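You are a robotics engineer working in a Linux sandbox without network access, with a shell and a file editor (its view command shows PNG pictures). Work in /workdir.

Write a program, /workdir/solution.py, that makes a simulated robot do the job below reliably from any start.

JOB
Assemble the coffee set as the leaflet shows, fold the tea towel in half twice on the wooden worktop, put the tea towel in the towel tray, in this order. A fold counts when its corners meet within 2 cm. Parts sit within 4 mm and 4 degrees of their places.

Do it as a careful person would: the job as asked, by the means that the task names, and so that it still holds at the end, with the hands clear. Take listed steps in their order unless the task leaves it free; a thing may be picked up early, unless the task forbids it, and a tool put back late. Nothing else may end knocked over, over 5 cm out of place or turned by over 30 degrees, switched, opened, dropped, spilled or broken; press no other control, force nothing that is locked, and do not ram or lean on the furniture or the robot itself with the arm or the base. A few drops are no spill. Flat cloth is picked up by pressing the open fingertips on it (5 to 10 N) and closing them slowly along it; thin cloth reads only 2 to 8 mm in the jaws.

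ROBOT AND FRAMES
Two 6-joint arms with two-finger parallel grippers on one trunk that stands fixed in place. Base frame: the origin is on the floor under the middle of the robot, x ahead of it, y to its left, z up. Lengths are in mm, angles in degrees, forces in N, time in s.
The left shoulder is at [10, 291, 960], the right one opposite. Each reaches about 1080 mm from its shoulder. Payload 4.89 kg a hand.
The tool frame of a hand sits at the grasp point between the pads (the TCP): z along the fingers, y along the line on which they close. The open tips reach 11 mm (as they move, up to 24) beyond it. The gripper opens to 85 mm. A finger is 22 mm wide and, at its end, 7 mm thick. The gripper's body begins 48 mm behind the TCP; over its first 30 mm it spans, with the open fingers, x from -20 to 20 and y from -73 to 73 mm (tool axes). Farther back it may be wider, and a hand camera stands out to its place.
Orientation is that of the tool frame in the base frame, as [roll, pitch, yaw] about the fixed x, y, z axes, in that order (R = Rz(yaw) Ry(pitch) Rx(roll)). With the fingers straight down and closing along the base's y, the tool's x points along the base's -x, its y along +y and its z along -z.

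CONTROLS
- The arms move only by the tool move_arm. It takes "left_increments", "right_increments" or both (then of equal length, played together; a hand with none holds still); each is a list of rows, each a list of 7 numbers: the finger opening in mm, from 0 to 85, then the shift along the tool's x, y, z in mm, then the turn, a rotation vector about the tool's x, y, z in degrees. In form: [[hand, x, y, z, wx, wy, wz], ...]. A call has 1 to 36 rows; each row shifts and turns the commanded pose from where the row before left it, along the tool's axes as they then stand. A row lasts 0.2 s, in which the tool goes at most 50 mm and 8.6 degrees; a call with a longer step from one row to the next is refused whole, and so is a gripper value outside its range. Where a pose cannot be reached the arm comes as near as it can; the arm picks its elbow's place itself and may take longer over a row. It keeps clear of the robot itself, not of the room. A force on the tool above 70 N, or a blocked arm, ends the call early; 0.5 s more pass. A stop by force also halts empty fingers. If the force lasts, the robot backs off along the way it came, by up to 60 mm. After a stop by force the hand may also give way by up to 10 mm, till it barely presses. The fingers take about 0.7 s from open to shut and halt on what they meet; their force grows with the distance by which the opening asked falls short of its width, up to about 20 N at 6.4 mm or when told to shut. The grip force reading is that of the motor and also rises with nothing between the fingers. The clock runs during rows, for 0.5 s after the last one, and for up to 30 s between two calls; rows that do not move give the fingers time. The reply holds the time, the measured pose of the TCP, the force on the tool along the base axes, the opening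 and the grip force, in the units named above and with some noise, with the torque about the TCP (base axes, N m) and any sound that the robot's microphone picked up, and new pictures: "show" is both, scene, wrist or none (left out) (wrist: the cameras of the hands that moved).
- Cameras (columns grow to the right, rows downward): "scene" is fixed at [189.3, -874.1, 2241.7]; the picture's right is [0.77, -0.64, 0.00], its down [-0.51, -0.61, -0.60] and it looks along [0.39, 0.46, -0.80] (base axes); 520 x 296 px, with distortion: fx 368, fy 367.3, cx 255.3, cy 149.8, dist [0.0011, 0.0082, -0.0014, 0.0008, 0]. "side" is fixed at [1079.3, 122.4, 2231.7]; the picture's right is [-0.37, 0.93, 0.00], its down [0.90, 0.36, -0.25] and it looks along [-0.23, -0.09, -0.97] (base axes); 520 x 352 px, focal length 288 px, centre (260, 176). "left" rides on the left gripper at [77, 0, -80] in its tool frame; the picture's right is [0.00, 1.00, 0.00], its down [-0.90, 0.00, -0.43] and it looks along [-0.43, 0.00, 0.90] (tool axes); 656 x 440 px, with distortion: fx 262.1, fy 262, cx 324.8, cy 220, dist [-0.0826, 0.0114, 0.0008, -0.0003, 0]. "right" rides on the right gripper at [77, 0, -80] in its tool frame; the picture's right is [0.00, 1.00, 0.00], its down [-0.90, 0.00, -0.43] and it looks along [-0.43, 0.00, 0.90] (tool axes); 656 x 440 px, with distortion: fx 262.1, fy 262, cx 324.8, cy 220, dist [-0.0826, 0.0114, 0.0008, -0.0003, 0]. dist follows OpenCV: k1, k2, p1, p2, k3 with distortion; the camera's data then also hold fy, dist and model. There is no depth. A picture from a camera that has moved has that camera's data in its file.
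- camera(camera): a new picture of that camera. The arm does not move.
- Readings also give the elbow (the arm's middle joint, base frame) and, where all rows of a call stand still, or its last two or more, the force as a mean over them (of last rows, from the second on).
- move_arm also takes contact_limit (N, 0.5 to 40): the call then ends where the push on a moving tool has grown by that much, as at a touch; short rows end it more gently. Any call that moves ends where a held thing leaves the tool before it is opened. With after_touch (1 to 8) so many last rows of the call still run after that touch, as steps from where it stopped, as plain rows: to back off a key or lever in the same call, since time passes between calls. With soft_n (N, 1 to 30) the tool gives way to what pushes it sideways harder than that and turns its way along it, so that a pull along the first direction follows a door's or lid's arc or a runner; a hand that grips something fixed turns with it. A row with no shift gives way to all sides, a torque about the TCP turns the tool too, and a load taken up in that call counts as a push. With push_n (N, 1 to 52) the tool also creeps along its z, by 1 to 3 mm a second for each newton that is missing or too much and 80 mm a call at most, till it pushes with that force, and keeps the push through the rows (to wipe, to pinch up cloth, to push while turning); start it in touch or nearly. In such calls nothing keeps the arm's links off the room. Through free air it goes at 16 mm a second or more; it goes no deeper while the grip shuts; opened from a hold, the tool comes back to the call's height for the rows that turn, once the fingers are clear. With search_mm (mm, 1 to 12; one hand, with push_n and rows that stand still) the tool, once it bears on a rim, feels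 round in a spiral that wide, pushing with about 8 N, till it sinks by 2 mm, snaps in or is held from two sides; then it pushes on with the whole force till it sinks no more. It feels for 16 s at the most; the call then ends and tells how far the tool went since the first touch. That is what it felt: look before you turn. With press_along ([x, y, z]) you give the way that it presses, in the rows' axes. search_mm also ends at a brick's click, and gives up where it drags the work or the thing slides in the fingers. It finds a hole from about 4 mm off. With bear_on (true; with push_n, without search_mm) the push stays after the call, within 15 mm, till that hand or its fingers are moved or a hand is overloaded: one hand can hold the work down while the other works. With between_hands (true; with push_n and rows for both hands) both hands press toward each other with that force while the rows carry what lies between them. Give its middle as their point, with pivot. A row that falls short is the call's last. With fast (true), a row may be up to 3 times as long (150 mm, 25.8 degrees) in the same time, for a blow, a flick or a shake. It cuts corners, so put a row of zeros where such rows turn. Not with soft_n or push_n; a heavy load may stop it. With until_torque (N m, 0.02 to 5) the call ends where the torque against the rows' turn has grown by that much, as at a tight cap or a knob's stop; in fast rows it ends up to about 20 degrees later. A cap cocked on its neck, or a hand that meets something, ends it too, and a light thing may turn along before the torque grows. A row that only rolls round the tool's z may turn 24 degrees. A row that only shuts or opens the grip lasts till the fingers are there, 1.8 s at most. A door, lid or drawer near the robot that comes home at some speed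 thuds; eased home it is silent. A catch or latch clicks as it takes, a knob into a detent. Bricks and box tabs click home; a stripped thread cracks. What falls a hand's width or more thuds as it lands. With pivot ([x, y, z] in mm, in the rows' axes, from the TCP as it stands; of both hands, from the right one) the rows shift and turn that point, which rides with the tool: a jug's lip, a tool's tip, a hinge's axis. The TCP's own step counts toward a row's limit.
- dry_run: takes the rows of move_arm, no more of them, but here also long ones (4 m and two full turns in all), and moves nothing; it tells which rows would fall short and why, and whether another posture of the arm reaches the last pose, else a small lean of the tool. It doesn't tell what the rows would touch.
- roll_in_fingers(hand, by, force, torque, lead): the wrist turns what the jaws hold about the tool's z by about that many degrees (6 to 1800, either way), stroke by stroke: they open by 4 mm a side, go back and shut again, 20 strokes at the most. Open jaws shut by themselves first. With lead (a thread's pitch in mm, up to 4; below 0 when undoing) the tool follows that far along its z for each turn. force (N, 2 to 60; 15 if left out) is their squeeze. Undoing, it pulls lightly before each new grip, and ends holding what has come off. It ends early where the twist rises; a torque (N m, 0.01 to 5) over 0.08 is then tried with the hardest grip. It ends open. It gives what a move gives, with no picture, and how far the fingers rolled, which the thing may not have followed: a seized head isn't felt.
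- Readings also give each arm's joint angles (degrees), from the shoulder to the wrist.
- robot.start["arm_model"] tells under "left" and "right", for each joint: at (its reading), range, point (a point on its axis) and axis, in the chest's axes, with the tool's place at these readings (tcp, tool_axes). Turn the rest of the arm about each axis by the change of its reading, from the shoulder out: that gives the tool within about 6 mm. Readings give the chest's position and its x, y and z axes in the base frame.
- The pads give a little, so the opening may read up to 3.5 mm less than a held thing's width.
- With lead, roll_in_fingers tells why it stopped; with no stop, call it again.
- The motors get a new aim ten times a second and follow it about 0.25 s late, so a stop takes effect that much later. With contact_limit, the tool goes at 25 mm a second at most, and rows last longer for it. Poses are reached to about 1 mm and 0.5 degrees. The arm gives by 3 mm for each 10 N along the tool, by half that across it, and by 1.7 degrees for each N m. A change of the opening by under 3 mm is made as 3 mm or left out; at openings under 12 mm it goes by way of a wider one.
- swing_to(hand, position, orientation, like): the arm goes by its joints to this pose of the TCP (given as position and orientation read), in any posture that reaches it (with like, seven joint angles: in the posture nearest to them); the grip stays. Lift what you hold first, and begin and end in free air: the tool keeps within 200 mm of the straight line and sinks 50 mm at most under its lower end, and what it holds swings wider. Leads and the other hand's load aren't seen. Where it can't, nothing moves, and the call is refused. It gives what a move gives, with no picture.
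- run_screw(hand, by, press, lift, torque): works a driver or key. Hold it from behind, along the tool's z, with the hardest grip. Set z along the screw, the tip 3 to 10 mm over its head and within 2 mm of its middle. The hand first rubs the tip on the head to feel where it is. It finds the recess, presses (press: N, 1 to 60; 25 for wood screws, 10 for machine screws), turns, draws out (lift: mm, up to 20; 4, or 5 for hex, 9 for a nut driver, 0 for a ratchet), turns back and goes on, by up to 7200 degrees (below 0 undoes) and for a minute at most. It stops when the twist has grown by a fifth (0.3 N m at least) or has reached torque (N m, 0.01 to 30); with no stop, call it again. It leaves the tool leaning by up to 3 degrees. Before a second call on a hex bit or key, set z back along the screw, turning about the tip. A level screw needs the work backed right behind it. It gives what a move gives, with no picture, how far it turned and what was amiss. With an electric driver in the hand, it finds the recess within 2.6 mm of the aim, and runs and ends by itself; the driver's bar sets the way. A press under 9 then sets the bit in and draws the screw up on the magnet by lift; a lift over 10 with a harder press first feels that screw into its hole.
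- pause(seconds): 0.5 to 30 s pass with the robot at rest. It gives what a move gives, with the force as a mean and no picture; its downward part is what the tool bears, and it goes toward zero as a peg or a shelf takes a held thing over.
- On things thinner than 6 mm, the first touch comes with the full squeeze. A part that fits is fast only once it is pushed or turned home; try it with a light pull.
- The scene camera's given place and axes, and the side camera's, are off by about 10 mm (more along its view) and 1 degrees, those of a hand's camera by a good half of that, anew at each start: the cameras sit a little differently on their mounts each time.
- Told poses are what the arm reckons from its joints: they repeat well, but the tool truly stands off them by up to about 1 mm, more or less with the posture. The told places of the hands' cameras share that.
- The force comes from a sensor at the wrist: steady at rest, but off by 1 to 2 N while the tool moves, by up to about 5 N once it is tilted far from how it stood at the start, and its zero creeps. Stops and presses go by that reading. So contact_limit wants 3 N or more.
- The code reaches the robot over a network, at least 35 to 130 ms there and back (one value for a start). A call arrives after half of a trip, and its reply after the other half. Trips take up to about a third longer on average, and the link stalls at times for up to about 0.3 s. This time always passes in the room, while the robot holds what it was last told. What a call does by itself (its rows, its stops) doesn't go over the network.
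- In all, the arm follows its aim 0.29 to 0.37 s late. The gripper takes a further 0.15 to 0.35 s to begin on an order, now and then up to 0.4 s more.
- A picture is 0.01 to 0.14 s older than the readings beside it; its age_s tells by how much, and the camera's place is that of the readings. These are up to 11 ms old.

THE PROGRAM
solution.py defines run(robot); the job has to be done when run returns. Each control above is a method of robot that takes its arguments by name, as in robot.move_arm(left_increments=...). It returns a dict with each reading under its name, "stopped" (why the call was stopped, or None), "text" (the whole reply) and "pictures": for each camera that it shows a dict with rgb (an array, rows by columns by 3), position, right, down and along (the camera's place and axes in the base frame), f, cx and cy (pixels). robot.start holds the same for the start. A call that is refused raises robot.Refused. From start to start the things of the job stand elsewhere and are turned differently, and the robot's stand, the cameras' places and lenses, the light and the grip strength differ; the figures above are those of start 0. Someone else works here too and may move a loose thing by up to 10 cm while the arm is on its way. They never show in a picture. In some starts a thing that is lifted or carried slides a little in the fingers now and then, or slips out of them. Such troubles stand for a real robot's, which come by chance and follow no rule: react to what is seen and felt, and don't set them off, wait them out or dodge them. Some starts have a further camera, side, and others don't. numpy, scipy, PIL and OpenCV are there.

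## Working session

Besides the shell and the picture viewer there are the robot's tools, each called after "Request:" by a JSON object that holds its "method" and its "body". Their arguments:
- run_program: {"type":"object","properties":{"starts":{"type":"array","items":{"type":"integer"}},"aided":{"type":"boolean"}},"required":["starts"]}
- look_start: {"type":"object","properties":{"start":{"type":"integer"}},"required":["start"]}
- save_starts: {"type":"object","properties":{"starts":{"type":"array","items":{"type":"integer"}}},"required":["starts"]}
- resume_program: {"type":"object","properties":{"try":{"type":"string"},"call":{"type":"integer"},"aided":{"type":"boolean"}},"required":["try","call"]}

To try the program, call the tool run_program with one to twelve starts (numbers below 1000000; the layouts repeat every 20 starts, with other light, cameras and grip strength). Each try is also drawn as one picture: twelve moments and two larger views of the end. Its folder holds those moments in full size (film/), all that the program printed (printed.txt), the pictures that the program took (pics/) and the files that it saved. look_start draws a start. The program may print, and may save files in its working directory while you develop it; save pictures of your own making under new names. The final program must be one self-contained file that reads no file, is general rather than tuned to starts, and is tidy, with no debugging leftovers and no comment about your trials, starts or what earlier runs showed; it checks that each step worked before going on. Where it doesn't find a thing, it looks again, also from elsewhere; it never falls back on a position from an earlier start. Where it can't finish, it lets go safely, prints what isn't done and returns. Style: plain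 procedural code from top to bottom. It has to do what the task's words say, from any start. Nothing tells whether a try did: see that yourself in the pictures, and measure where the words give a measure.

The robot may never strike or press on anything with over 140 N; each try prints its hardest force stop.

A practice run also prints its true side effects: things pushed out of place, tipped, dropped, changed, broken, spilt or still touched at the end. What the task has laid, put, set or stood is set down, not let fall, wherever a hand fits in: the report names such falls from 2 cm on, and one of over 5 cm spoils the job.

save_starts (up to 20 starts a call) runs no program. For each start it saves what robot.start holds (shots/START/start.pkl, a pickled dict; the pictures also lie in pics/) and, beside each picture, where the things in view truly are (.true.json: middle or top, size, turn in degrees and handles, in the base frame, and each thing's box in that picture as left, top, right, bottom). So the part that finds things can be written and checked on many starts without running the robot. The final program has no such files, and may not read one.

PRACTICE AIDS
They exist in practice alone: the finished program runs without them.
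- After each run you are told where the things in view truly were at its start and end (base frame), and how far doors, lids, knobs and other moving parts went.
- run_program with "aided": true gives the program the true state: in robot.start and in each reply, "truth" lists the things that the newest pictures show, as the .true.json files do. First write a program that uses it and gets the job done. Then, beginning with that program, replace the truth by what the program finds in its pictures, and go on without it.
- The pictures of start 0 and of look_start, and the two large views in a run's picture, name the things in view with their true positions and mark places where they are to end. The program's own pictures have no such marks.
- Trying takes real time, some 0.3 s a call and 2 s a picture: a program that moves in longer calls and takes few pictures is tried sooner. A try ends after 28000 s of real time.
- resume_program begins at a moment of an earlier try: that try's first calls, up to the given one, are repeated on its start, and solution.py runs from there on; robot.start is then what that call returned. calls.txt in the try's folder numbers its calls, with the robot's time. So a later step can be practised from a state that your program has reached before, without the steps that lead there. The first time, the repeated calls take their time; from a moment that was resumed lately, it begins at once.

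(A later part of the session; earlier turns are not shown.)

```bash
cd /workdir; cat mk.sh; cat tmp/var.py; wc -l src/*; cat src/e_towel.py src/z_run.py
```

```text
#!/bin/sh
cd /workdir; cat src/[a-z]_*.py > main.py; cat main.py "$@" > solution.py; python3 -c "import ast;ast.parse(open('solution.py').read())"; wc -l main.py

def assemble(): pass
SIDE_OVER = {'left': 4, 'right': 9}
OPEN, INN, TRAY_WAY = [(30, 1, ((-140, 145), (-38, 145), (45, 80), (84, 22))), (34, 3, ((-140, 143), (-42, 143), (40, 80), (81, 22)))][start_no()//20 % 2]
def lay_in_tray(corners):
    middle, turn = known['tray'], known['tray turn']
    spine = (corners[2] + corners[3]) / 2
    p = vec(spine[0], spine[1] - INN, TABLE + 1, 0, 0, 0)
    move({'left': shifted(p, z=60)}, grip=OPEN, step=25)
    move({'left': shifted(p, z=6)}, step=6, contact_limit=6)
    lies = corners.mean(0)
    if pinch(['left'], OPEN, anchor=(0, -1, 0)):
        start = posed((*pose('left')[:2], TABLE))
        lies = middle + np.clip((start[:3] - middle) @ heading(turn), -35, 35) * heading(turn)
        down = [posed(lies + y * heading(turn + 90) + (0, 0, z), 0, turn) for y, z in TRAY_WAY]
        if not move({'left': [shifted(start, z=30), shifted(start, z=TRAY_WAY[0][1])] + down}, step=14):
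            release('left')
            lies = vec(*pose('left')[:2], TABLE) - (0, 80, 0)
    stay(['left'], [24])
    raise_hands(['left'], 120)
    return lies
   81 src/a_head.py
  185 src/b_move.py
  192 src/c_see.py
  227 src/d_set.py
   63 src/dbg.py
   23 src/dbg2.py
  283 src/e_towel.py
   22 src/z_run.py
 1076 total
# ---------------------------------------------------------------- finding the tea towel and the tray

def outline(views, low, high, z):
    """The corners of the largest pale or red-striped patch in an area: near right, far right, far left, near left."""
    P = plane(low, high, 1, z)
    light, blue, green = (np.nan_to_num(mosaic(views, P, tone, 0)) for tone in (LIGHT, PALE, GREEN))
    pale = (blue > 0.19) & (green < 0.06) & ((light > -0.15) | (P[..., 0] > known['edge'] + 4))
    mask = ndimage.binary_closing(np.pad(pale | (green < -0.09), 9, 'edge'), np.ones((9, 1)))
    points = P[largest(ndimage.binary_opening(mask, np.ones((5, 5)))[9:-9, 9:-9])]
    corners = []
    for way in ((-1, -1, 0), (1, -1, 0), (1, 1, 0), (-1, 1, 0)):
        tip = points[(points @ way).argmax()]
        dx, dy, _ = ((tip - points) * way).T
        depths = [((across < 19.5) & (np.abs(along - 17.5) < 10)).sum() / 20 for across, along in ((dx, dy), (dy, dx))]
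        corners.append(tip + way * (vec(*depths, 0) - 19.5))
    return np.array(corners)


def largest(mask):
    patches = ndimage.label(mask)[0]
    return patches == np.bincount(patches[mask], minlength=1).argmax()


def sides(corners):
    """The lengths of an outline's right, far, left and near side."""
    return norm(np.roll(corners, -1, 0) - corners)


def depths(corners):
    """How far the far corners lie from the hem that overhangs the front edge."""
    return corners[1:3, 0] - known['edge'] + OVERHANG


def see_towel(middle, z):
    """Holds both cameras over the towel, which shows its full length, and returns the corners of its outline."""
    x, y = np.clip(middle[0] - TOWEL[0] / 2, known['edge'], 680), middle[1]
    for back, aside, height in ((0, 160, 310), (40, 200, 350), (-20, 135, 290)):
        goals = {hand: reachable(hand, viewpoint(x - back, y + aside * SIDE[hand], TABLE + height, 0, 0)) for hand in HANDS}
        move({hand: [shifted(pose(hand), z=max(TABLE + 100 - pose(hand)[2], 0)), goals[hand]] for hand in HANDS},
             grip=85, rest=2, show='wrist')
        corners = outline([view(hand) for hand in HANDS], (known['edge'] - 45, y - 330), (known['leaflet'] - 10, y + 330), TABLE + z)
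        if np.abs(sides(corners)[1::2] - TOWEL[1]).max() < 22:
            return corners
        y = np.clip(corners[:, 1].mean(), y - 60, y + 60)
    raise RuntimeError('the tea towel was not found lying flat')


def look_down(point, height):
    """The left camera's view of a point on the worktop from about this height."""
    move({'left': reachable('left', viewpoint(point[0] - height / 4, point[1], TABLE + height, 0, 0))}, grip=85, rest=2, show='wrist')
    return view('left')


def see_stack(middle):
    """Returns the corners of the twice folded towel about this middle, seen from two sides to tell it from glare."""
    for aside, height in ((55, 290), (95, 340), (70, 270)):
        views = [look_down(middle + (0, y, 0), height) for y in (aside, -aside)]
        corners = outline(views, middle - 190, middle + 190, TABLE + 8)
        if np.abs(sides(corners) - np.tile(TOWEL, 2) / 2 + 5).max() < 35:
            return corners
        middle = corners.mean(0)
    raise RuntimeError('the tea towel was not found folded twice')


def find_tray(views):
    """Looks for the green tray and notes the middle of its rim and its turn."""
    P = plane((known['edge'] - 60, 0), (known['edge'] + 600, 900), 2, TABLE + 30)
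    green = ndimage.binary_opening(np.nan_to_num(mosaic(views, P, GREEN, 0.25)) > 0.16, np.ones((9, 9)))
    middle, size, turn = cv2.minAreaRect(np.float32(P[largest(green)][:, :2]))
    found = norm(np.sort(size) - TRAY) < 30
    if found:
        known['tray'], known['tray turn'] = vec(*middle, TABLE), (turn + 45) % 90 - 45
    return found


def see_tray():
    for x, y, height in ((0, 0, 360), (-40, -70, 390), (-40, 70, 390)):
        if find_tray([look_down(known['tray'] + (x, y, 0), height)]):
            return
    raise RuntimeError('the towel tray was not found')


# ---------------------------------------------------------------- handling the tea towel

def press(hands, opening, force):
    for _ in range(4):
        stay(hands, [opening] * 4, push_n=force)
        if all(now[hand + '_force'][2] > force - 3 for hand in hands):
            break


def pinch(hands, opening, anchor=(0, 0, 0)):
    """Presses the open fingertips on the cloth and closes them along it; the finger toward anchor stays put."""
    press(hands, opening, 8)
    grips = np.r_[np.linspace(opening, 0, 7)[1:], 0, 0, 0, 0]
    paths = {}
    for hand in hands:
        p = pose(hand)
        paths[hand] = np.array([shifted(p, *vec(*anchor) * (opening - grip) / 2 + axes(p)[:, 0] * 0.15 * (-1) ** k)
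                                for k, grip in enumerate(grips)])
    play(paths, grips, push_n=8)
    return has_cloth(hands)


def has_cloth(hands):
    return all(width(hand) > THINNEST for hand in hands)


def carry(paths, inward=0):
    """Carries the cloth along the paths; where a hand loses it on the first half, takes it back, so much further in."""
    if play(paths) and has_cloth(paths):
        return True
    row = norm(paths['left'][:, :3] - pose('left')[:3]).argmin()
    late = row > len(paths['left']) / 2
    move({hand: path[row:] if late else shifted(path[row::-1], inward, 0, 0.7 * inward) for hand, path in paths.items()}, step=20)
    return late


def raise_hands(hands, height):
    move({hand: shifted(pose(hand), z=height) for hand in hands}, step=20)


def leaning(hand, point, spin, toward):
    """The pose of the fingertips at a point, leaning toward that side (+1 is left) as far as reach and room need."""
    for lean in range(0, 36, 2):
        p = vec(*point, 0, toward * lean, spin) + vec(0, 0, 11 * np.sin(np.radians(lean)), 0, 0, 0)
        if stretch(hand, shifted(p, z=30)) < REACH - 5 and clearance(p[None], hull(36), obstacles())[0] > 12:
            break
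    return p


def slide_to_edge(near, z):
    """Slides the towel, z high, by its near corners till that hem hangs over the front edge, clear of the board."""
    right = min(max(-110, known['big ring'][1] + 130, known['small ring'][1] + 80), near[0, 1])
    near = {'right': near[0], 'left': near[1]}
    spots = {hand: vec(max(x, known['edge']) + 30, y - 30 * SIDE[hand], TABLE + 2 + z, 0, 0, 90 * SIDE[hand])
             for hand, (x, y, _) in near.items()}
    move({hand: [reachable(hand, shifted(spots[hand], z=170)), spots[hand]] for hand in HANDS}, grip=0, step=30)
    press(HANDS, 0, 6)
    move({hand: shifted(pose(hand), known['edge'] - OVERHANG - near[hand][0], right - near['right'][1]) for hand in HANDS},
         step=12, push_n=6)
    raise_hands(HANDS, 70)
    return see_towel(vec(0, right + TOWEL[1] / 2), z)


def fold_forward(corners):
    """Brings the far hem to the near one with both hands."""
    far = {'right': corners[1], 'left': corners[2]}
    along = (corners[2] - corners[1]) / norm(corners[2] - corners[1])
    across = np.cross((0, 0, 1), along) * (TOWEL[0] - TAKEN_UP)
    grips = {hand: leaning(hand, (*far[hand][:2] - (2.5, 16 * SIDE[hand]), TABLE + 1), 90 * SIDE[hand], -SIDE[hand])
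             for hand in HANDS}
    move({hand: [shifted(grips[hand], -40, 0, 50), shifted(grips[hand], z=3)] for hand in HANDS}, grip=36, step=25)
    s = np.linspace(0.04, 0.98, 22)[:, None]
    arc = np.c_[(across - ASIDE * along) * (1 - np.cos(np.pi * s)) / 2 + (7 + 105 * np.sin(np.pi * s)) * (0, 0, 1), s * (35, 0, 0)]
    upright = np.maximum(2 * s - 1, 0) * (0, 0, 0, 1, 1, 0)
    over = pinch(HANDS, 36) and carry({hand: grips[hand] * (1 - upright) + arc for hand in HANDS})
    stay(HANDS, [20 if over else 36])
    move({hand: [shifted(pose(hand), -25 * over, 0, 15), shifted(pose(hand), -60, 0, 100)] for hand in HANDS}, step=12)
    return see_towel(vec(0, corners[:, 1].mean()), 7 if over else 2)


def take_hems(hem):
    """Closes the right hand's level fingers on the overhanging hems, anew until both layers are pressed flat."""
    move({'right': shifted(hem, *-45 * axes(hem)[:, 2])}, grip=50)
    move({'right': hem}, step=10, contact_limit=6)
    for _ in range(4):
        stay(['right'], [22, 0])
        if width('right') < 4:
            break
    return has_cloth(['right'])


def take_crease(crease):
    for _ in range(2):
        move({'left': [shifted(crease, z=26), shifted(crease, z=4)]}, grip=24, step=15)
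        if pinch(['left'], 24, anchor=(-1, 0, 0)):
            return True
        crease = shifted(crease, -4)
    return False


def fold_sideways(corners, skew):
    """Brings the left end to the right one: the right hand takes both hems where they overhang, the left the crease."""
    left, middle = corners[3, 1], corners[:, 1].mean()
    hem = vec(known['edge'] - 2, left - 14, TABLE + 3, 88, 0, 90)
    while stretch('right', hem) > REACH and hem[4] < 30:
        hem[3:] = np.r_[88 * heading(hem[4] * 0.8 + 2)[:2], 90 + hem[4] * 0.8 + 2]
    crease = vec(corners[2, 0] - 2, corners[2, 1] - 13, TABLE + 1, 0, 0, -90)
    move({'left': [shifted(pose('left'), y=60), shifted(crease, z=106)],
          'right': [vec(known['edge'] - 70, left - 300, TABLE + 150, 30, 0, -20), shifted(hem, -70, -150, 90)]}, grip=46)
    over = take_hems(hem) and take_crease(crease)
    if over:
        start = {'right': pose('right'), 'left': np.r_[pose('left')[:2], crease[2:]]}
        goal = {hand: (p[0] + skew, 2 * middle - p[1] - SIDE_OVER[hand]) for hand, p in start.items()}
        end = {'right': vec(*goal['right'], TABLE + 22, 78, 0, -90),
               'left': leaning('left', (*goal['left'], TABLE + 14), 90, -1)}
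        s = np.linspace(0.02, 1, 34)[:, None]
        way = (1 - np.cos(np.pi * s)) / 4 + s / 2
        lift = np.interp(way, *ARC) * vec(0, 0, 1, 0, 0, 0)
        share = np.c_[way, way, way, s, s, s]
        over = carry({hand: start[hand] + (end[hand] - start[hand]) * share + lift for hand in HANDS}, inward=60)
    stay(['left'], [26])
    raise_hands(['left'], 110)
    stay(['right'], [18])
    move({'right': shifted(pose('right'), -50)}, step=8)
    move({'right': [vec(known['edge'] - 125, -250, TABLE + 120, 30, 0, 0), vec(*PARKED['right'])]})
    return over


def push_stack(corners, x):
    """Slides the folded towel under the open fingertips till its near side lies at this x."""
    middle = corners.mean(0)
    p = posed((*middle[:2], TABLE + 8))
    move({'left': [shifted(p, z=70), p]}, grip=70, step=25)
    press(['left'], 70, 5)
    shift = x - corners[[0, 3], 0].mean()
    move({'left': shifted(pose('left'), shift)}, step=6, push_n=5)
    raise_hands(['left'], 80)
    return middle + (shift, 0, 0)


def fold_towel():
    """Folds the towel in half twice at the front edge and slides it back on to the worktop; returns its middle."""
    near = see_towel(known['towel'], 2)[[0, 3]]
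    for _ in range(3):
        corners = slide_to_edge(near, 2)
        if depths(corners).max() < TOWEL[0] + 7:
            break
        near = corners[1:3] - (TOWEL[0], 0, 0)
    else:
        raise RuntimeError('the tea towel could not be slid to the edge')
    skew = corners[1, 0] - corners[2, 0] + 7
    for _ in range(3):
        corners = fold_forward(corners)
        if depths(corners).min() < TOWEL[0] - 40:
            break
    require(np.abs(depths(corners) - TOWEL[0] / 2).max() < 20, 'the first fold did not come out')
    for attempt in range(3):
        if attempt:
            corners = slide_to_edge(see_towel(corners.mean(0), 7)[1:3] - (TOWEL[0] / 2 + 5, 0, 0), 7)
        if fold_sideways(corners, skew):
            return push_stack(see_stack(vec(known['edge'] + 60, corners[0, 1] + TOWEL[1] / 4, TABLE)), known['edge'] + 50)
    raise RuntimeError('the second fold was not made')


def lay_in_tray(corners):
    """Pinches the folded towel at its spine, lifts it and lays it down across the tray; returns about where it lies."""
    middle, turn = known['tray'], known['tray turn']
    spine = (corners[2] + corners[3]) / 2
    p = vec(spine[0], spine[1] - 5, TABLE + 1, 0, 0, 0)
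    move({'left': shifted(p, z=60)}, grip=38, step=25)
    move({'left': shifted(p, z=6)}, step=6, contact_limit=6)
    lies = corners.mean(0)
    if pinch(['left'], 38, anchor=(0, -1, 0)):
        start = posed((*pose('left')[:2], TABLE))
        lies = middle + np.clip((start[:3] - middle) @ heading(turn), -35, 35) * heading(turn)
        down = [posed(lies + y * heading(turn + 90) + (0, 0, z), 0, turn) for y, z in TRAY_WAY]
        if not move({'left': [shifted(start, z=30), shifted(start, z=TRAY_WAY[0][1])] + down}, step=14):
            release('left')
            lies = vec(*pose('left')[:2], TABLE) - (0, 80, 0)
    stay(['left'], [24])
    raise_hands(['left'], 120)
    return lies


def is_in_tray(middle):
    """Whether the folded towel lies within the rim, with the tray's green showing before and behind it."""
    corners, turn = see_stack(middle), known['tray turn']
    within = np.abs((corners - known['tray']) @ np.c_[heading(turn + 90), heading(turn)]) < vec(*TRAY) / 2 + 20
    beside = np.linspace(corners[:2], corners[:1:-1], 12) + vec((-18, 0, 0), (18, 0, 0))
    return within.all() and (mosaic([view('left')], beside, GREEN) > 0.1).mean() > 0.4


def put_towel_away(middle):
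    for _ in range(3):
        see_tray()
        middle = lay_in_tray(see_stack(middle))
        if is_in_tray(middle):
            return
    raise RuntimeError('the tea towel could not be laid in the tray')


# ---------------------------------------------------------------- the job

def run(robot):
    now.clear()
    now.update(robot.start, robot=robot, left_asked=85, right_asked=85)
    known.clear()
    known.update(left=np.zeros(6), right=np.zeros(6))
    left_to_do = ['assemble the coffee set', 'fold the tea towel', 'put the tea towel in the tray']
    try:
        first_look()
        assemble()
        left_to_do.pop(0)
        travel(vec(known['edge'], -300, TABLE + 200, 0, 0, 0), hull(85), obstacles())
        middle = fold_towel()
        left_to_do.pop(0)
        put_towel_away(middle)
    except (RuntimeError, robot.Refused) as failure:
        print(f'Not done: {", ".join(left_to_do)} ({failure}).')
        for hand in HANDS:
            release(hand)
        move({hand: shifted(pose(hand), z=max(TABLE + 180 - pose(hand)[2], 0)) for hand in HANDS}, step=15)
    move({hand: vec(*PARKED[hand]) for hand in HANDS})
```

```bash
cd /workdir; cat src/a_head.py src/b_move.py src/c_see.py
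```

```text
"""Assembles the coffee set, folds the tea towel in half twice and lays it in the towel tray.

A pose is [x, y, z, lean_x, lean_y, spin]: the point between the shut fingertips (mm, base frame), how far the
fingers lean from straight down toward +x and +y, and their turn about the vertical (degrees).
"""
import itertools

import cv2
import numpy as np
from scipy import ndimage
from scipy.optimize import least_squares
from scipy.spatial.transform import Rotation

TABLE = 910.0                       # height of the worktop
HANDS = ('left', 'right')
SIDE = {'left': 1, 'right': -1}
DOWN = np.diag([-1.0, 1.0, -1.0])   # tool axes with the fingers straight down
TIP = 24.0                          # the shut fingertips lie this far beyond the TCP
CAMERA = np.array([77.0, 0.0, -80.0 - TIP])
REACH = 805.0                       # the most that stretch() may be

# The parts in the leaflet's order. width and opening: of the grip; hold: height of the fingertips over the
# part's foot; seat: height of its foot over the worktop once in place; sure: score at which it counts as seen.
PARTS = {
    'tasting glass': dict(radius=29, height=70, width=57, opening=80, hold=38, seat=8.3, ring='big ring', sure=0.42),
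    'filter saucer': dict(radius=40, height=18, width=79.5, opening=85, hold=4, seat=72, ring='big ring', sure=0.58),
    'filter chamber': dict(radius=26, height=52, width=51.5, opening=74, hold=26, seat=79.7, ring='big ring', sure=0.55),
    'filter press': dict(radius=22, height=41, width=12, opening=36, hold=31, seat=82.3, ring='big ring', sure=0.62),
    'filter lid': dict(radius=28, height=27, width=16, opening=38, hold=16, seat=125.4, ring='big ring', sure=0.68),
    'milk pot': dict(radius=19, height=44, width=37, opening=58, hold=14, seat=8, ring='small ring', sure=0.62),
}
RINGS = ('big ring', 'small ring')
RING_SPACING = 79.0

TOWEL = (301.0, 403.0)              # the open towel, front to back and side to side
TRAY = (250.0, 300.0)               # the tray's rim, side to side and front to back
THINNEST = 0.7                      # the jaws read more than this with cloth in them
OVERHANG = 30                       # how far the near hem is drawn over the front edge
TAKEN_UP = 43                       # the cloth that the pinch and the crease take up in the first fold
ASIDE = 2                           # how far the first fold sets the top layer to the right

# How far each hand reaches over in the second fold, as the top layer draws back when the towel is carried.
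SIDE_OVER = {'left': 6, 'right': 12}

# The second fold's arc: the share of the way gone and the height of the hands there.
ARC = ((0, 0.03, 0.25, 0.45, 0.55, 0.65, 0.8, 0.92, 1), (0, 14, 107, 184, 193, 166, 95, 31, 0))

# The spine's way down into the tray: its place to the left of the tray's middle and its height.
TRAY_WAY = ((-140, 130), (-55, 130), (35, 80), (78, 22))

# A picture is read in four tones: brightness, blue against red, green against both, and the blue tone less what
# overexposure adds to it.
LIGHT, BLUE, GREEN, PALE = 0, 1, 2, 3
FAINT = (0.05, 0.025, 0.012)        # slope per mm of each tone below which an edge counts for little

# The level circles that each thing shows: tone, +1 where the tone falls outward, radius, height over its foot.
CIRCLES = {
    'tasting glass': [(BLUE, 1, 29.5, 70), (BLUE, -1, 25.5, 70), (BLUE, 1, 24.5, 10), (GREEN, 1, 29.5, 68)],
    'filter saucer': [(BLUE, 1, 40.5, 18), (LIGHT, 1, 26, 9), (LIGHT, -1, 29, 9)],
    'filter chamber': [(BLUE, 1, 26.5, 52), (LIGHT, -1, 23, 52)],
    'filter press': [(BLUE, 1, 22.5, 5), (BLUE, 1, 6, 41)],
    'filter lid': [(BLUE, 1, 28, 8), (LIGHT, -1, 8.5, 22)],
    'milk pot': [(BLUE, 1, 19.5, 44), (LIGHT, -1, 15, 42)],
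    'big ring': [(GREEN, 1, 36.5, 11), (GREEN, -1, 27, 10)],
    'small ring': [(GREEN, 1, 26, 10), (GREEN, -1, 17, 10)],
}
PRESS_KNOB = [(LIGHT, 1, 6, 41)]    # all that shows of the press inside the chamber

# Viewpoints over the worktop: the camera's x, y and z, then the hand's tilt and spin.
SURVEY = {
    'left': [(640, 480, 1270, 0, 0), (760, 560, 1230, 0, -75), (620, 300, 1220, 12, 0), (760, 300, 1230, 0, 75),
             (680, 330, 1270, 0, -30)],
    'right': [(640, -400, 1270, 0, 0), (740, -490, 1230, 0, 75), (620, -280, 1220, 12, 0), (740, -170, 1230, 0, -75),
              (640, -100, 1270, 0, 0)],
}
PARKED = {'left': (450, 450, 1150, 0, 0, 0), 'right': (450, -450, 1150, 0, 0, 0)}

now = {}      # the robot, its newest readings and the openings last asked for
known = {}    # what has been seen: camera corrections, the worktop's bounds and the foot of each thing


# ---------------------------------------------------------------- poses and moves

def vec(*values):
    return np.array(values, float)


def norm(a):
    return np.linalg.norm(a, axis=-1)


def heading(angle):
    return vec(np.cos(np.radians(angle)), np.sin(np.radians(angle)), 0)


def posed(point, tilt=0, spin=0):
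    """The pose whose fingers lean by tilt away from the side that the camera is on."""
    return np.r_[point, tilt * heading(spin)[:2], spin]


def shifted(p, x=0, y=0, z=0):
    return p + vec(x, y, z, 0, 0, 0)


def axes(poses):
    """The tool axes (as columns) of one pose or of many."""
    lean = Rotation.from_rotvec(poses[..., [4, 3, 5]] * (1, -1, 0), degrees=True)
    spin = Rotation.from_rotvec(poses[..., 3:] * (0, 0, 1), degrees=True)
    return (lean * spin).as_matrix() @ DOWN


def pose(hand):
    R = Rotation.from_euler('xyz', now[hand + '_orientation'], degrees=True).as_matrix()
    level = max(norm(R[:2, 2]), 1e-9)
    lean = R[:2, 2] / level * np.degrees(np.arctan2(level, -R[2, 2]))
    rest = DOWN @ axes(vec(0, 0, 0, *lean, 0)).T @ R @ DOWN
    return np.r_[now[hand + '_position'] + TIP * R[:, 2], lean, np.degrees(np.arctan2(rest[1, 0], rest[0, 0]))]


def width(hand):
    return now[hand + '_grip_width']


def stretch(hand, poses):
    """The distance that the upper arm and the forearm have to span for these poses."""
    z = axes(poses)[..., 2]
    wrist = poses[..., :3] - (242 + TIP) * z - (60, 420 * SIDE[hand], 960)
    turn = np.arctan2(wrist[..., 1], wrist[..., 0]) + SIDE[hand] * np.arcsin(134 / norm(wrist[..., :2]))
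    out = np.stack([np.cos(turn), np.sin(turn), 0 * turn], -1)
    link = np.cross(z, np.cross((0, 0, 1), out))
    joint = wrist - 100 * link / norm(link)[..., None]
    return np.hypot((joint * out).sum(-1), joint[..., 2])


def reachable(hand, p):
    """The pose p, drawn back toward the robot as far as the hand's reach needs."""
    while stretch(hand, p) > REACH and p[0] > 400:
        p = shifted(p, -5)
    return p


def play(paths, grips=None, **options):
    """Plays one pose and opening a row for each hand; tells whether all rows ran and the hands got there."""
    count = len(next(iter(paths.values())))
    openings = {h: np.broadcast_to(now[h + '_asked'] if grips is None else grips, count) for h in paths}
    for first in range(0, count, 36):
        rows = {}
        for hand, path in paths.items():
            chain = np.vstack([pose(hand), path[first:first + 36]])
            R = axes(chain)
            tcp = chain[:, :3] - TIP * R[:, :, 2]
            shifts = np.einsum('ni,nij->nj', np.diff(tcp, axis=0), R[:-1])
            turns = Rotation.from_matrix(R[:-1].transpose(0, 2, 1) @ R[1:]).as_rotvec(degrees=True)
            rows[hand + '_increments'] = np.c_[openings[hand][first:first + 36], shifts, turns].tolist()
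            now[hand + '_asked'] = rows[hand + '_increments'][-1][0]
        last = first + 36 >= count
        now.update(now['robot'].move_arm(**rows, **(options if last else {**options, 'show': 'none'})))
        short = max(norm(pose(hand)[:3] - path[:first + 36][-1][:3]) for hand, path in paths.items())
        if now['stopped'] or short > (6 if last else 10) and 'push_n' not in options:
            return False
    return True


def move(ways, grip=None, step=40, rest=0, **options):
    """Moves the hands in step through their poses, at most step mm a row, then rests for so many rows."""
    chains = {hand: np.vstack([pose(hand), way]) for hand, way in ways.items()}
    legs = [np.abs(np.diff(chain, axis=0)) for chain in chains.values()]
    rows = np.max([np.maximum(norm(d[:, :3]) / step, (norm(d[:, 3:5]) + d[:, 5]) / 7.5) for d in legs], axis=0)
    clock = np.r_[0, np.cumsum(rows + 1e-6)]
    ticks = np.r_[np.linspace(0, clock[-1], int(np.ceil(clock[-1])) + 1)[1:], [clock[-1]] * rest]
    paths = {hand: np.stack([np.interp(ticks, clock, c) for c in chain.T], 1) for hand, chain in chains.items()}
    return play(paths, grip, **options)


def stay(hands, grips, **options):
    return play({hand: np.tile(pose(hand), (len(grips), 1)) for hand in hands}, grips, **options)


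def release(hand):
    """Lowers what a hand still holds till it touches, and lets it go."""
    if THINNEST < width(hand) and now[hand + '_asked'] < width(hand) - 0.5:
        move({hand: np.r_[pose(hand)[:2], TABLE + 4, pose(hand)[3:]]}, step=5, contact_limit=4)
        stay([hand], [min(width(hand) + 14, 85)])


def require(worked, failure):
    if not worked:
        raise RuntimeError(failure)


# ---------------------------------------------------------------- keeping clear of things

def finger_end(opening):
    """Where the fingers end along the tool's z, from the shut fingertips."""
    return np.interp(opening, (20, 36, 58, 72, 85), (0, -1.5, -5, -8.5, -13))


def hull(opening):
    """Points on the gripper and its camera, in tool axes from the shut fingertips."""
    end, half = finger_end(opening), opening / 2
    boxes = [((-11, 11), (half, half + 8), (end - 20, end)), ((-13, 13), (half, half + 18), (end - 40, end - 20)),
             ((-18, 18), (half, min(73, half + 33)), (-72, end - 40)),
             ((-20, 20), (0, min(73, half + 38)), (-102, -72)), ((40, 102), (0, 35), (-144, -90))]
    points = [np.array(list(itertools.product(*[np.linspace(*span, 4) for span in box]))) for box in boxes]
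    points += [[44 * heading(a) + (0, 0, z) for a in range(0, 181, 22)] for z in (-102, -134, -174)]
    points = np.vstack(points)
    return np.vstack([points, points * (1, -1, 1)])


def obstacles(but=None):
    """The board and the parts as upright cylinders: x, y, radius and the height of the top."""
    big, small = (known[ring] for ring in RINGS)
    things = [(*(big + (small - big) * k)[:2], 50, TABLE + 13) for k in (-0.1, 0.45, 0.95)]
    for name, part in PARTS.items():
        if name != but and name in known:
            things.append((*known[name][:2], part['radius'], known[name][2] + part['height']))
    return things


def spread(poses, points):
    return poses[:, None, :3] + points @ axes(poses).transpose(0, 2, 1)


def clearance(poses, points, things):
    """For each pose, how near the points come to the things or to the leaflet, which leans back."""
    P = spread(poses, points)
    gap = 0.8 * (known['leaflet'] + 0.6 * (P[..., 2] - TABLE) - P[..., 0])
    for x, y, radius, top in things:
        gap = np.minimum(gap, np.hypot(np.maximum(norm(P[..., :2] - (x, y)) - radius, 0), np.maximum(P[..., 2] - top, 0)))
    return gap.min(1)


def lowest(poses, points, things, beside, above):
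    """For each pose, the least height at which the points pass everything by these margins."""
    P = spread(poses, points)
    floor = np.maximum(TABLE + above, TABLE + (P[..., 0] + beside - known['leaflet']) / 0.6)
    for x, y, radius, top in things:
        floor = np.where(norm(P[..., :2] - (x, y)) < radius + beside, np.maximum(floor, top + above), floor)
    return poses[:, 2] + (floor - P[..., 2]).max(1)


def travel(goal, points, things, margin=22, **options):
    """Takes the right hand to the goal, or as low over it as is clear, by the shortest clear way within reach."""
    start = pose('right')
    vias = [goal] + [end + np.r_[radius * heading(a), 0, 0, 0] for end in (start, goal) for radius in (90, 180)
                     for a in range(0, 360, 45)]
    best = None
    for via in vias:
        way = np.vstack([np.linspace(a, b, 2 + int(max(norm((b - a)[:2]) / 12, abs(b - a)[5] / 6)))
                         for a, b in ((start, via), (via, goal))])
        gone = np.r_[0, np.cumsum(norm(np.diff(way[:, :2], axis=0)) + np.abs(np.diff(way[:, 5])))]
        beside = np.minimum(margin, 3 + 0.2 * np.minimum(gone, gone[-1] - gone))
        floor = lowest(way, points, things, beside[:, None], margin)
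        z = (floor - 2 * np.maximum(np.abs(gone - gone[:, None]) - 12, 0)).max(1)
        z = np.maximum(z, np.interp(gone, gone[[0, -1]], (start[2], goal[2])))
        way[:, 2] = np.minimum(np.maximum.accumulate(z), np.maximum.accumulate(z[::-1])[::-1])
        way = np.vstack([way, shifted(goal, z=max(floor[-1] - goal[2], 0))])
        beyond = max(stretch('right', way).max() - max(REACH + 5, stretch('right', start)), 0)
        cost = gone[-1] + 3 * way[:, 2].max() + 1000 * beyond
        if best is None or cost < best[0]:
            best = (cost, way)
        if via is goal and beyond == 0:
            break
    return move({'right': best[1]}, **options)


# ---------------------------------------------------------------- pictures

def view(hand):
    """The newest picture of a hand's camera, with its tones and the pixels that the fingers leave free."""
    picture = now['pictures'][hand]
    log = np.log(picture['rgb'].astype(np.float32) + 6)
    tones = [log.mean(2), log[..., 2] - log[..., 0], log[..., 1] - 0.55 * log[..., 0] - 0.45 * log[..., 2]]
    tones.append(tones[BLUE] - np.float32(np.interp(picture['rgb'][..., 0], (244, 252), (0, 0.14))))
    t = 8 + 1.1 * width(hand)
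    finger = np.array([(0, 408), (t + 10, 408), (t + 12, 355), (t + 8, 330), (t - 12, 280), (t - 12, 256), (t + 36, 256),
                       (t + 80, 325), (t + 150, 335), (t + 235, 425), (t + 235, 445), (0, 445)])
    free = np.ones(log.shape[:2], np.uint8)
    for side in (1, -1):
        cv2.fillPoly(free, [np.int32(finger * (side, 1) + (picture['cx'], picture['cy'] - 220))], 0)
    return dict(picture, hand=hand, tones=tones, free=free, position=vec(*picture['position']),
                axes=np.array([picture['right'], picture['down'], picture['along']], float))


def eye(v, correction=None):
    """The place and the axes (as rows) of a view's camera, corrected for how it sits on its mount."""
    c = known[v['hand']] if correction is None else correction
    return v['position'] + c[:3] @ v['axes'], Rotation.from_rotvec(c[3:], degrees=True).as_matrix() @ v['axes']


def project(v, points):
    place, R = eye(v)
    q = (points - place) @ R.T
    depth = np.maximum(q[..., 2], 1)
    x, y = q[..., 0] / depth, q[..., 1] / depth
    k1, k2, p1, p2, k3 = v.get('dist', np.zeros(5))
    r = np.minimum(x * x + y * y, 4)
    s = 1 + r * (k1 + r * (k2 + r * k3))
    column = v['f'] * (x * s + 2 * p1 * x * y + p2 * (r + 2 * x * x)) + v['cx']
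    row = v.get('fy', v['f']) * (y * s + p1 * (r + 2 * y * y) + 2 * p2 * x * y) + v['cy']
    return np.stack([column, row], -1).astype(np.float32)


def plane(low, high, cell, z):
    """A grid of points at height z; its rows go along x and its columns along y."""
    x, y = np.meshgrid(*[np.arange(low[k], high[k] + 1e-6, cell) for k in (0, 1)], indexing='ij')
    return np.stack([x, y, np.full_like(x, z)], -1)


def sample(image, pixels):
    return cv2.remap(image, pixels, None, cv2.INTER_LINEAR)


def blur(image, sigma):
    return cv2.GaussianBlur(image, (0, 0), sigma)


def matches(a, b, half, span):
    """Where patches of one flattened picture lie in another: row, column, shift and how firm the shift is."""
    for r, c in np.argwhere((a[1] & b[1])[::20, ::20]) * 20:
        n = half + span
        s = cv2.matchTemplate(b[0][r - n:r + n + 1, c - n:c + n + 1], a[0][r - half:r + half + 1, c - half:c + half + 1],
                              cv2.TM_CCOEFF_NORMED)
        i, j = np.unravel_index(s.argmax(), s.shape)
        if s[i, j] < 0.6 or not (0 < i < 2 * span and 0 < j < 2 * span):
            continue
        k = s[i - 1:i + 2, j - 1:j + 2].astype(float)
        mixed = (k[0, 2] + k[2, 0] - k[0, 0] - k[2, 2]) / 4
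        bend = np.array([[2 * k[1, 1] - k[0, 1] - k[2, 1], mixed], [mixed, 2 * k[1, 1] - k[1, 0] - k[1, 2]]])
        if np.linalg.eigvalsh(bend)[0] > 0.004:
            shift = vec(i, j) - span + np.linalg.solve(bend, vec(k[2, 1] - k[0, 1], k[1, 2] - k[1, 0]) / 2)
            yield r, c, shift, np.linalg.cholesky(bend / 0.2)


def calibrate(views):
    """Finds how both hand cameras sit on their mounts, from the wood grain that their views have in common."""
    cell, half = 1.5, 14
    P = plane((560, -680), (1150, 700), cell, TABLE)
    for span in (12, 3):
        flat = []
        for v in views:
            pixels = project(v, P)
            light = sample(v['tones'][LIGHT], pixels)
            seen = sample(v['free'], pixels) * (norm(P - v['position']) < 560)
            flat.append((np.clip(blur(light, 0.8) - blur(light, 4), -0.08, 0.08),
                         cv2.erode(seen, np.ones((2 * (half + span) + 1,) * 2, np.uint8), borderValue=0)))
        pairs = []
        for i, j in itertools.combinations(range(len(views)), 2):
            found = [(P[r, c], P[r, c] + vec(*shift * cell, 0), firm) for r, c, shift, firm in matches(flat[i], flat[j], half, span)]
            if found:
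                here, there, firm = map(np.array, zip(*found))
                rays = [(v, (points - eye(v)[0]) @ eye(v)[1].T) for v, points in ((views[i], here), (views[j], there))]
                pairs.append((*rays, firm))

        def landing(x, v, rays):
            place, R = eye(v, x[:6] if v['hand'] == 'left' else x[6:])
            d = rays @ R
            return place[:2] + d[:, :2] * (TABLE - place[2]) / d[:, 2:]

        def misses(x):
            apart = [np.einsum('ni,nij->nj', landing(x, *a) - landing(x, *b), firm).ravel() for a, b, firm in pairs]
            return np.concatenate(apart + [x * np.tile((0.1, 0.1, 0.1, 0.8, 0.8, 0.8), 2)])

        x = np.r_[known['left'], known['right']]
        for scale in (3, 1, 0.4):
            x = least_squares(misses, x, loss='cauchy', f_scale=scale).x
        known['left'], known['right'] = x[:6], x[6:]
    agree = np.abs(misses(x)) < 0.6
    return agree.sum() > 400 and agree.mean() > 0.5


def circle_map(views, circles, low, high, cell, z, least=0.6):
    """How well a thing with these circles fits the views (up to 1) with its foot at each point of a grid."""
    n = int(43 / cell) + 2
    dx, dy = np.mgrid[-n:n + 1, -n:n + 1] * cell
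    distance = np.hypot(dx, dy) + 1e-6
    total = weight = 0
    for tone, sign, radius, height in circles:
        P = plane(low[:2] - n * cell, high[:2] + n * cell, cell, z + height)
        ring = np.exp(-2 * ((distance - radius) / cell) ** 2)
        ring /= ring.sum()
        along_x = along_y = seen = 0
        for v in views:
            pixels = project(v, P)
            trust = cv2.erode(sample(v['free'], pixels), None) * np.clip((560 - norm(P - v['position'])) / 200, 0, 1)
            gx, gy = np.gradient(sample(v['tones'][tone], pixels), cell)
            k = trust / np.sqrt(gx * gx + gy * gy + FAINT[tone] ** 2)
            along_x, along_y, seen = along_x + gx * k, along_y + gy * k, seen + trust
        total = total - sign * (cv2.filter2D(along_x, -1, ring * dx / distance) + cv2.filter2D(along_y, -1, ring * dy / distance))
        weight = weight + cv2.filter2D(seen, -1, ring)
    return (total / np.maximum(weight, least * len(circles)))[n:-n, n:-n]


def spot(views, circles, near, span, least=0.6):
    """The score and the foot of the best fit within span (mm, one value or one for x and y) of a foot."""
    for cell in (1.5, 0.5) if np.max(span) > 12 else (0.5,):
        fit = blur(circle_map(views, circles, near[:2] - span, near[:2] + span, cell, near[2], least), 0.5 / cell)
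        near = np.r_[near[:2] - span + cell * vec(*np.unravel_index(fit.argmax(), fit.shape)), near[2]]
        span = 3
    return fit.max(), near


def mosaic(views, P, tone, share=0.5):
    """A tone at the points P: of the views that see a point, the one that this share of them lies below."""
    layers = []
    for v in views:
        pixels = project(v, P)
        layers.append(np.where(sample(v['free'], pixels) > 0, sample(v['tones'][tone], pixels) - wood(v)[tone], np.nan))
    layers = np.sort(layers, axis=0)
    rank = np.maximum(np.isfinite(layers).sum(0) - 1, 0) * share
    return np.take_along_axis(layers, rank.astype(int)[None], 0)[0]


def wood(v):
    """The tones of bare wood in a view: the reddest large part of what it shows of the worktop."""
    if 'wood' not in v:
        pixels = project(v, plane((620, -600), (1100, 700), 6, TABLE))
        tones = np.stack([sample(tone, pixels)[sample(v['free'], pixels) > 0] for tone in v['tones']], 1)
        low, high = np.percentile(tones[:, BLUE], (10, 25))
        v['wood'] = np.median(tones[(tones[:, BLUE] >= low) & (tones[:, BLUE] <= high)], axis=0)
        v['wood'][PALE] = v['wood'][BLUE]
    return v['wood']


def find_front_edge(views):
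    P = plane((480, -450), (760, 450), 1, TABLE)
    blue = np.nan_to_num(mosaic(views, P, BLUE), nan=0.5)
    step = np.median(blue[:-4] - blue[4:], axis=1)
    require(step.max() > 0.1, 'the front edge of the worktop was not found')
    return P[ndimage.gaussian_filter1d(step, 1).argmax() + 2, 0, 0]


def find_leaflet(views):
    """The x of the leaflet's foot: the nearest long pale band behind the parts."""
    feet = np.array([known[name] for name in CIRCLES if name in known])
    P = plane((feet[:, 0].max(), feet[:, 1].min()), (known['edge'] + 600, feet[:, 1].max()), 2, TABLE)
    pale = ndimage.binary_opening(np.nan_to_num(mosaic(views, P, BLUE)) > 0.25, np.ones((2, 70)))
    rows = np.flatnonzero(pale.any(1))
    return P[rows[0] if len(rows) else -1, 0, 0] - 5


def viewpoint(x, y, z, tilt, spin):
    p = posed((x, y, z), tilt, spin)
    return shifted(p, *-axes(p) @ CAMERA)


def survey(hands, aside=0):
    """Pictures from every viewpoint of these hands, moved aside by so many mm."""
    views = []
    for k in range(len(SURVEY['right'])):
        goals = {hand: shifted(viewpoint(*SURVEY[hand][k]), -aside, aside) for hand in hands}
        if k == 0 and 'leaflet' in known:
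            travel(goals['right'], hull(85), obstacles())
        move(goals, grip=85, rest=2, show='wrist')
        views += [view(hand) for hand in hands if hand in now['pictures']]
    return views
```

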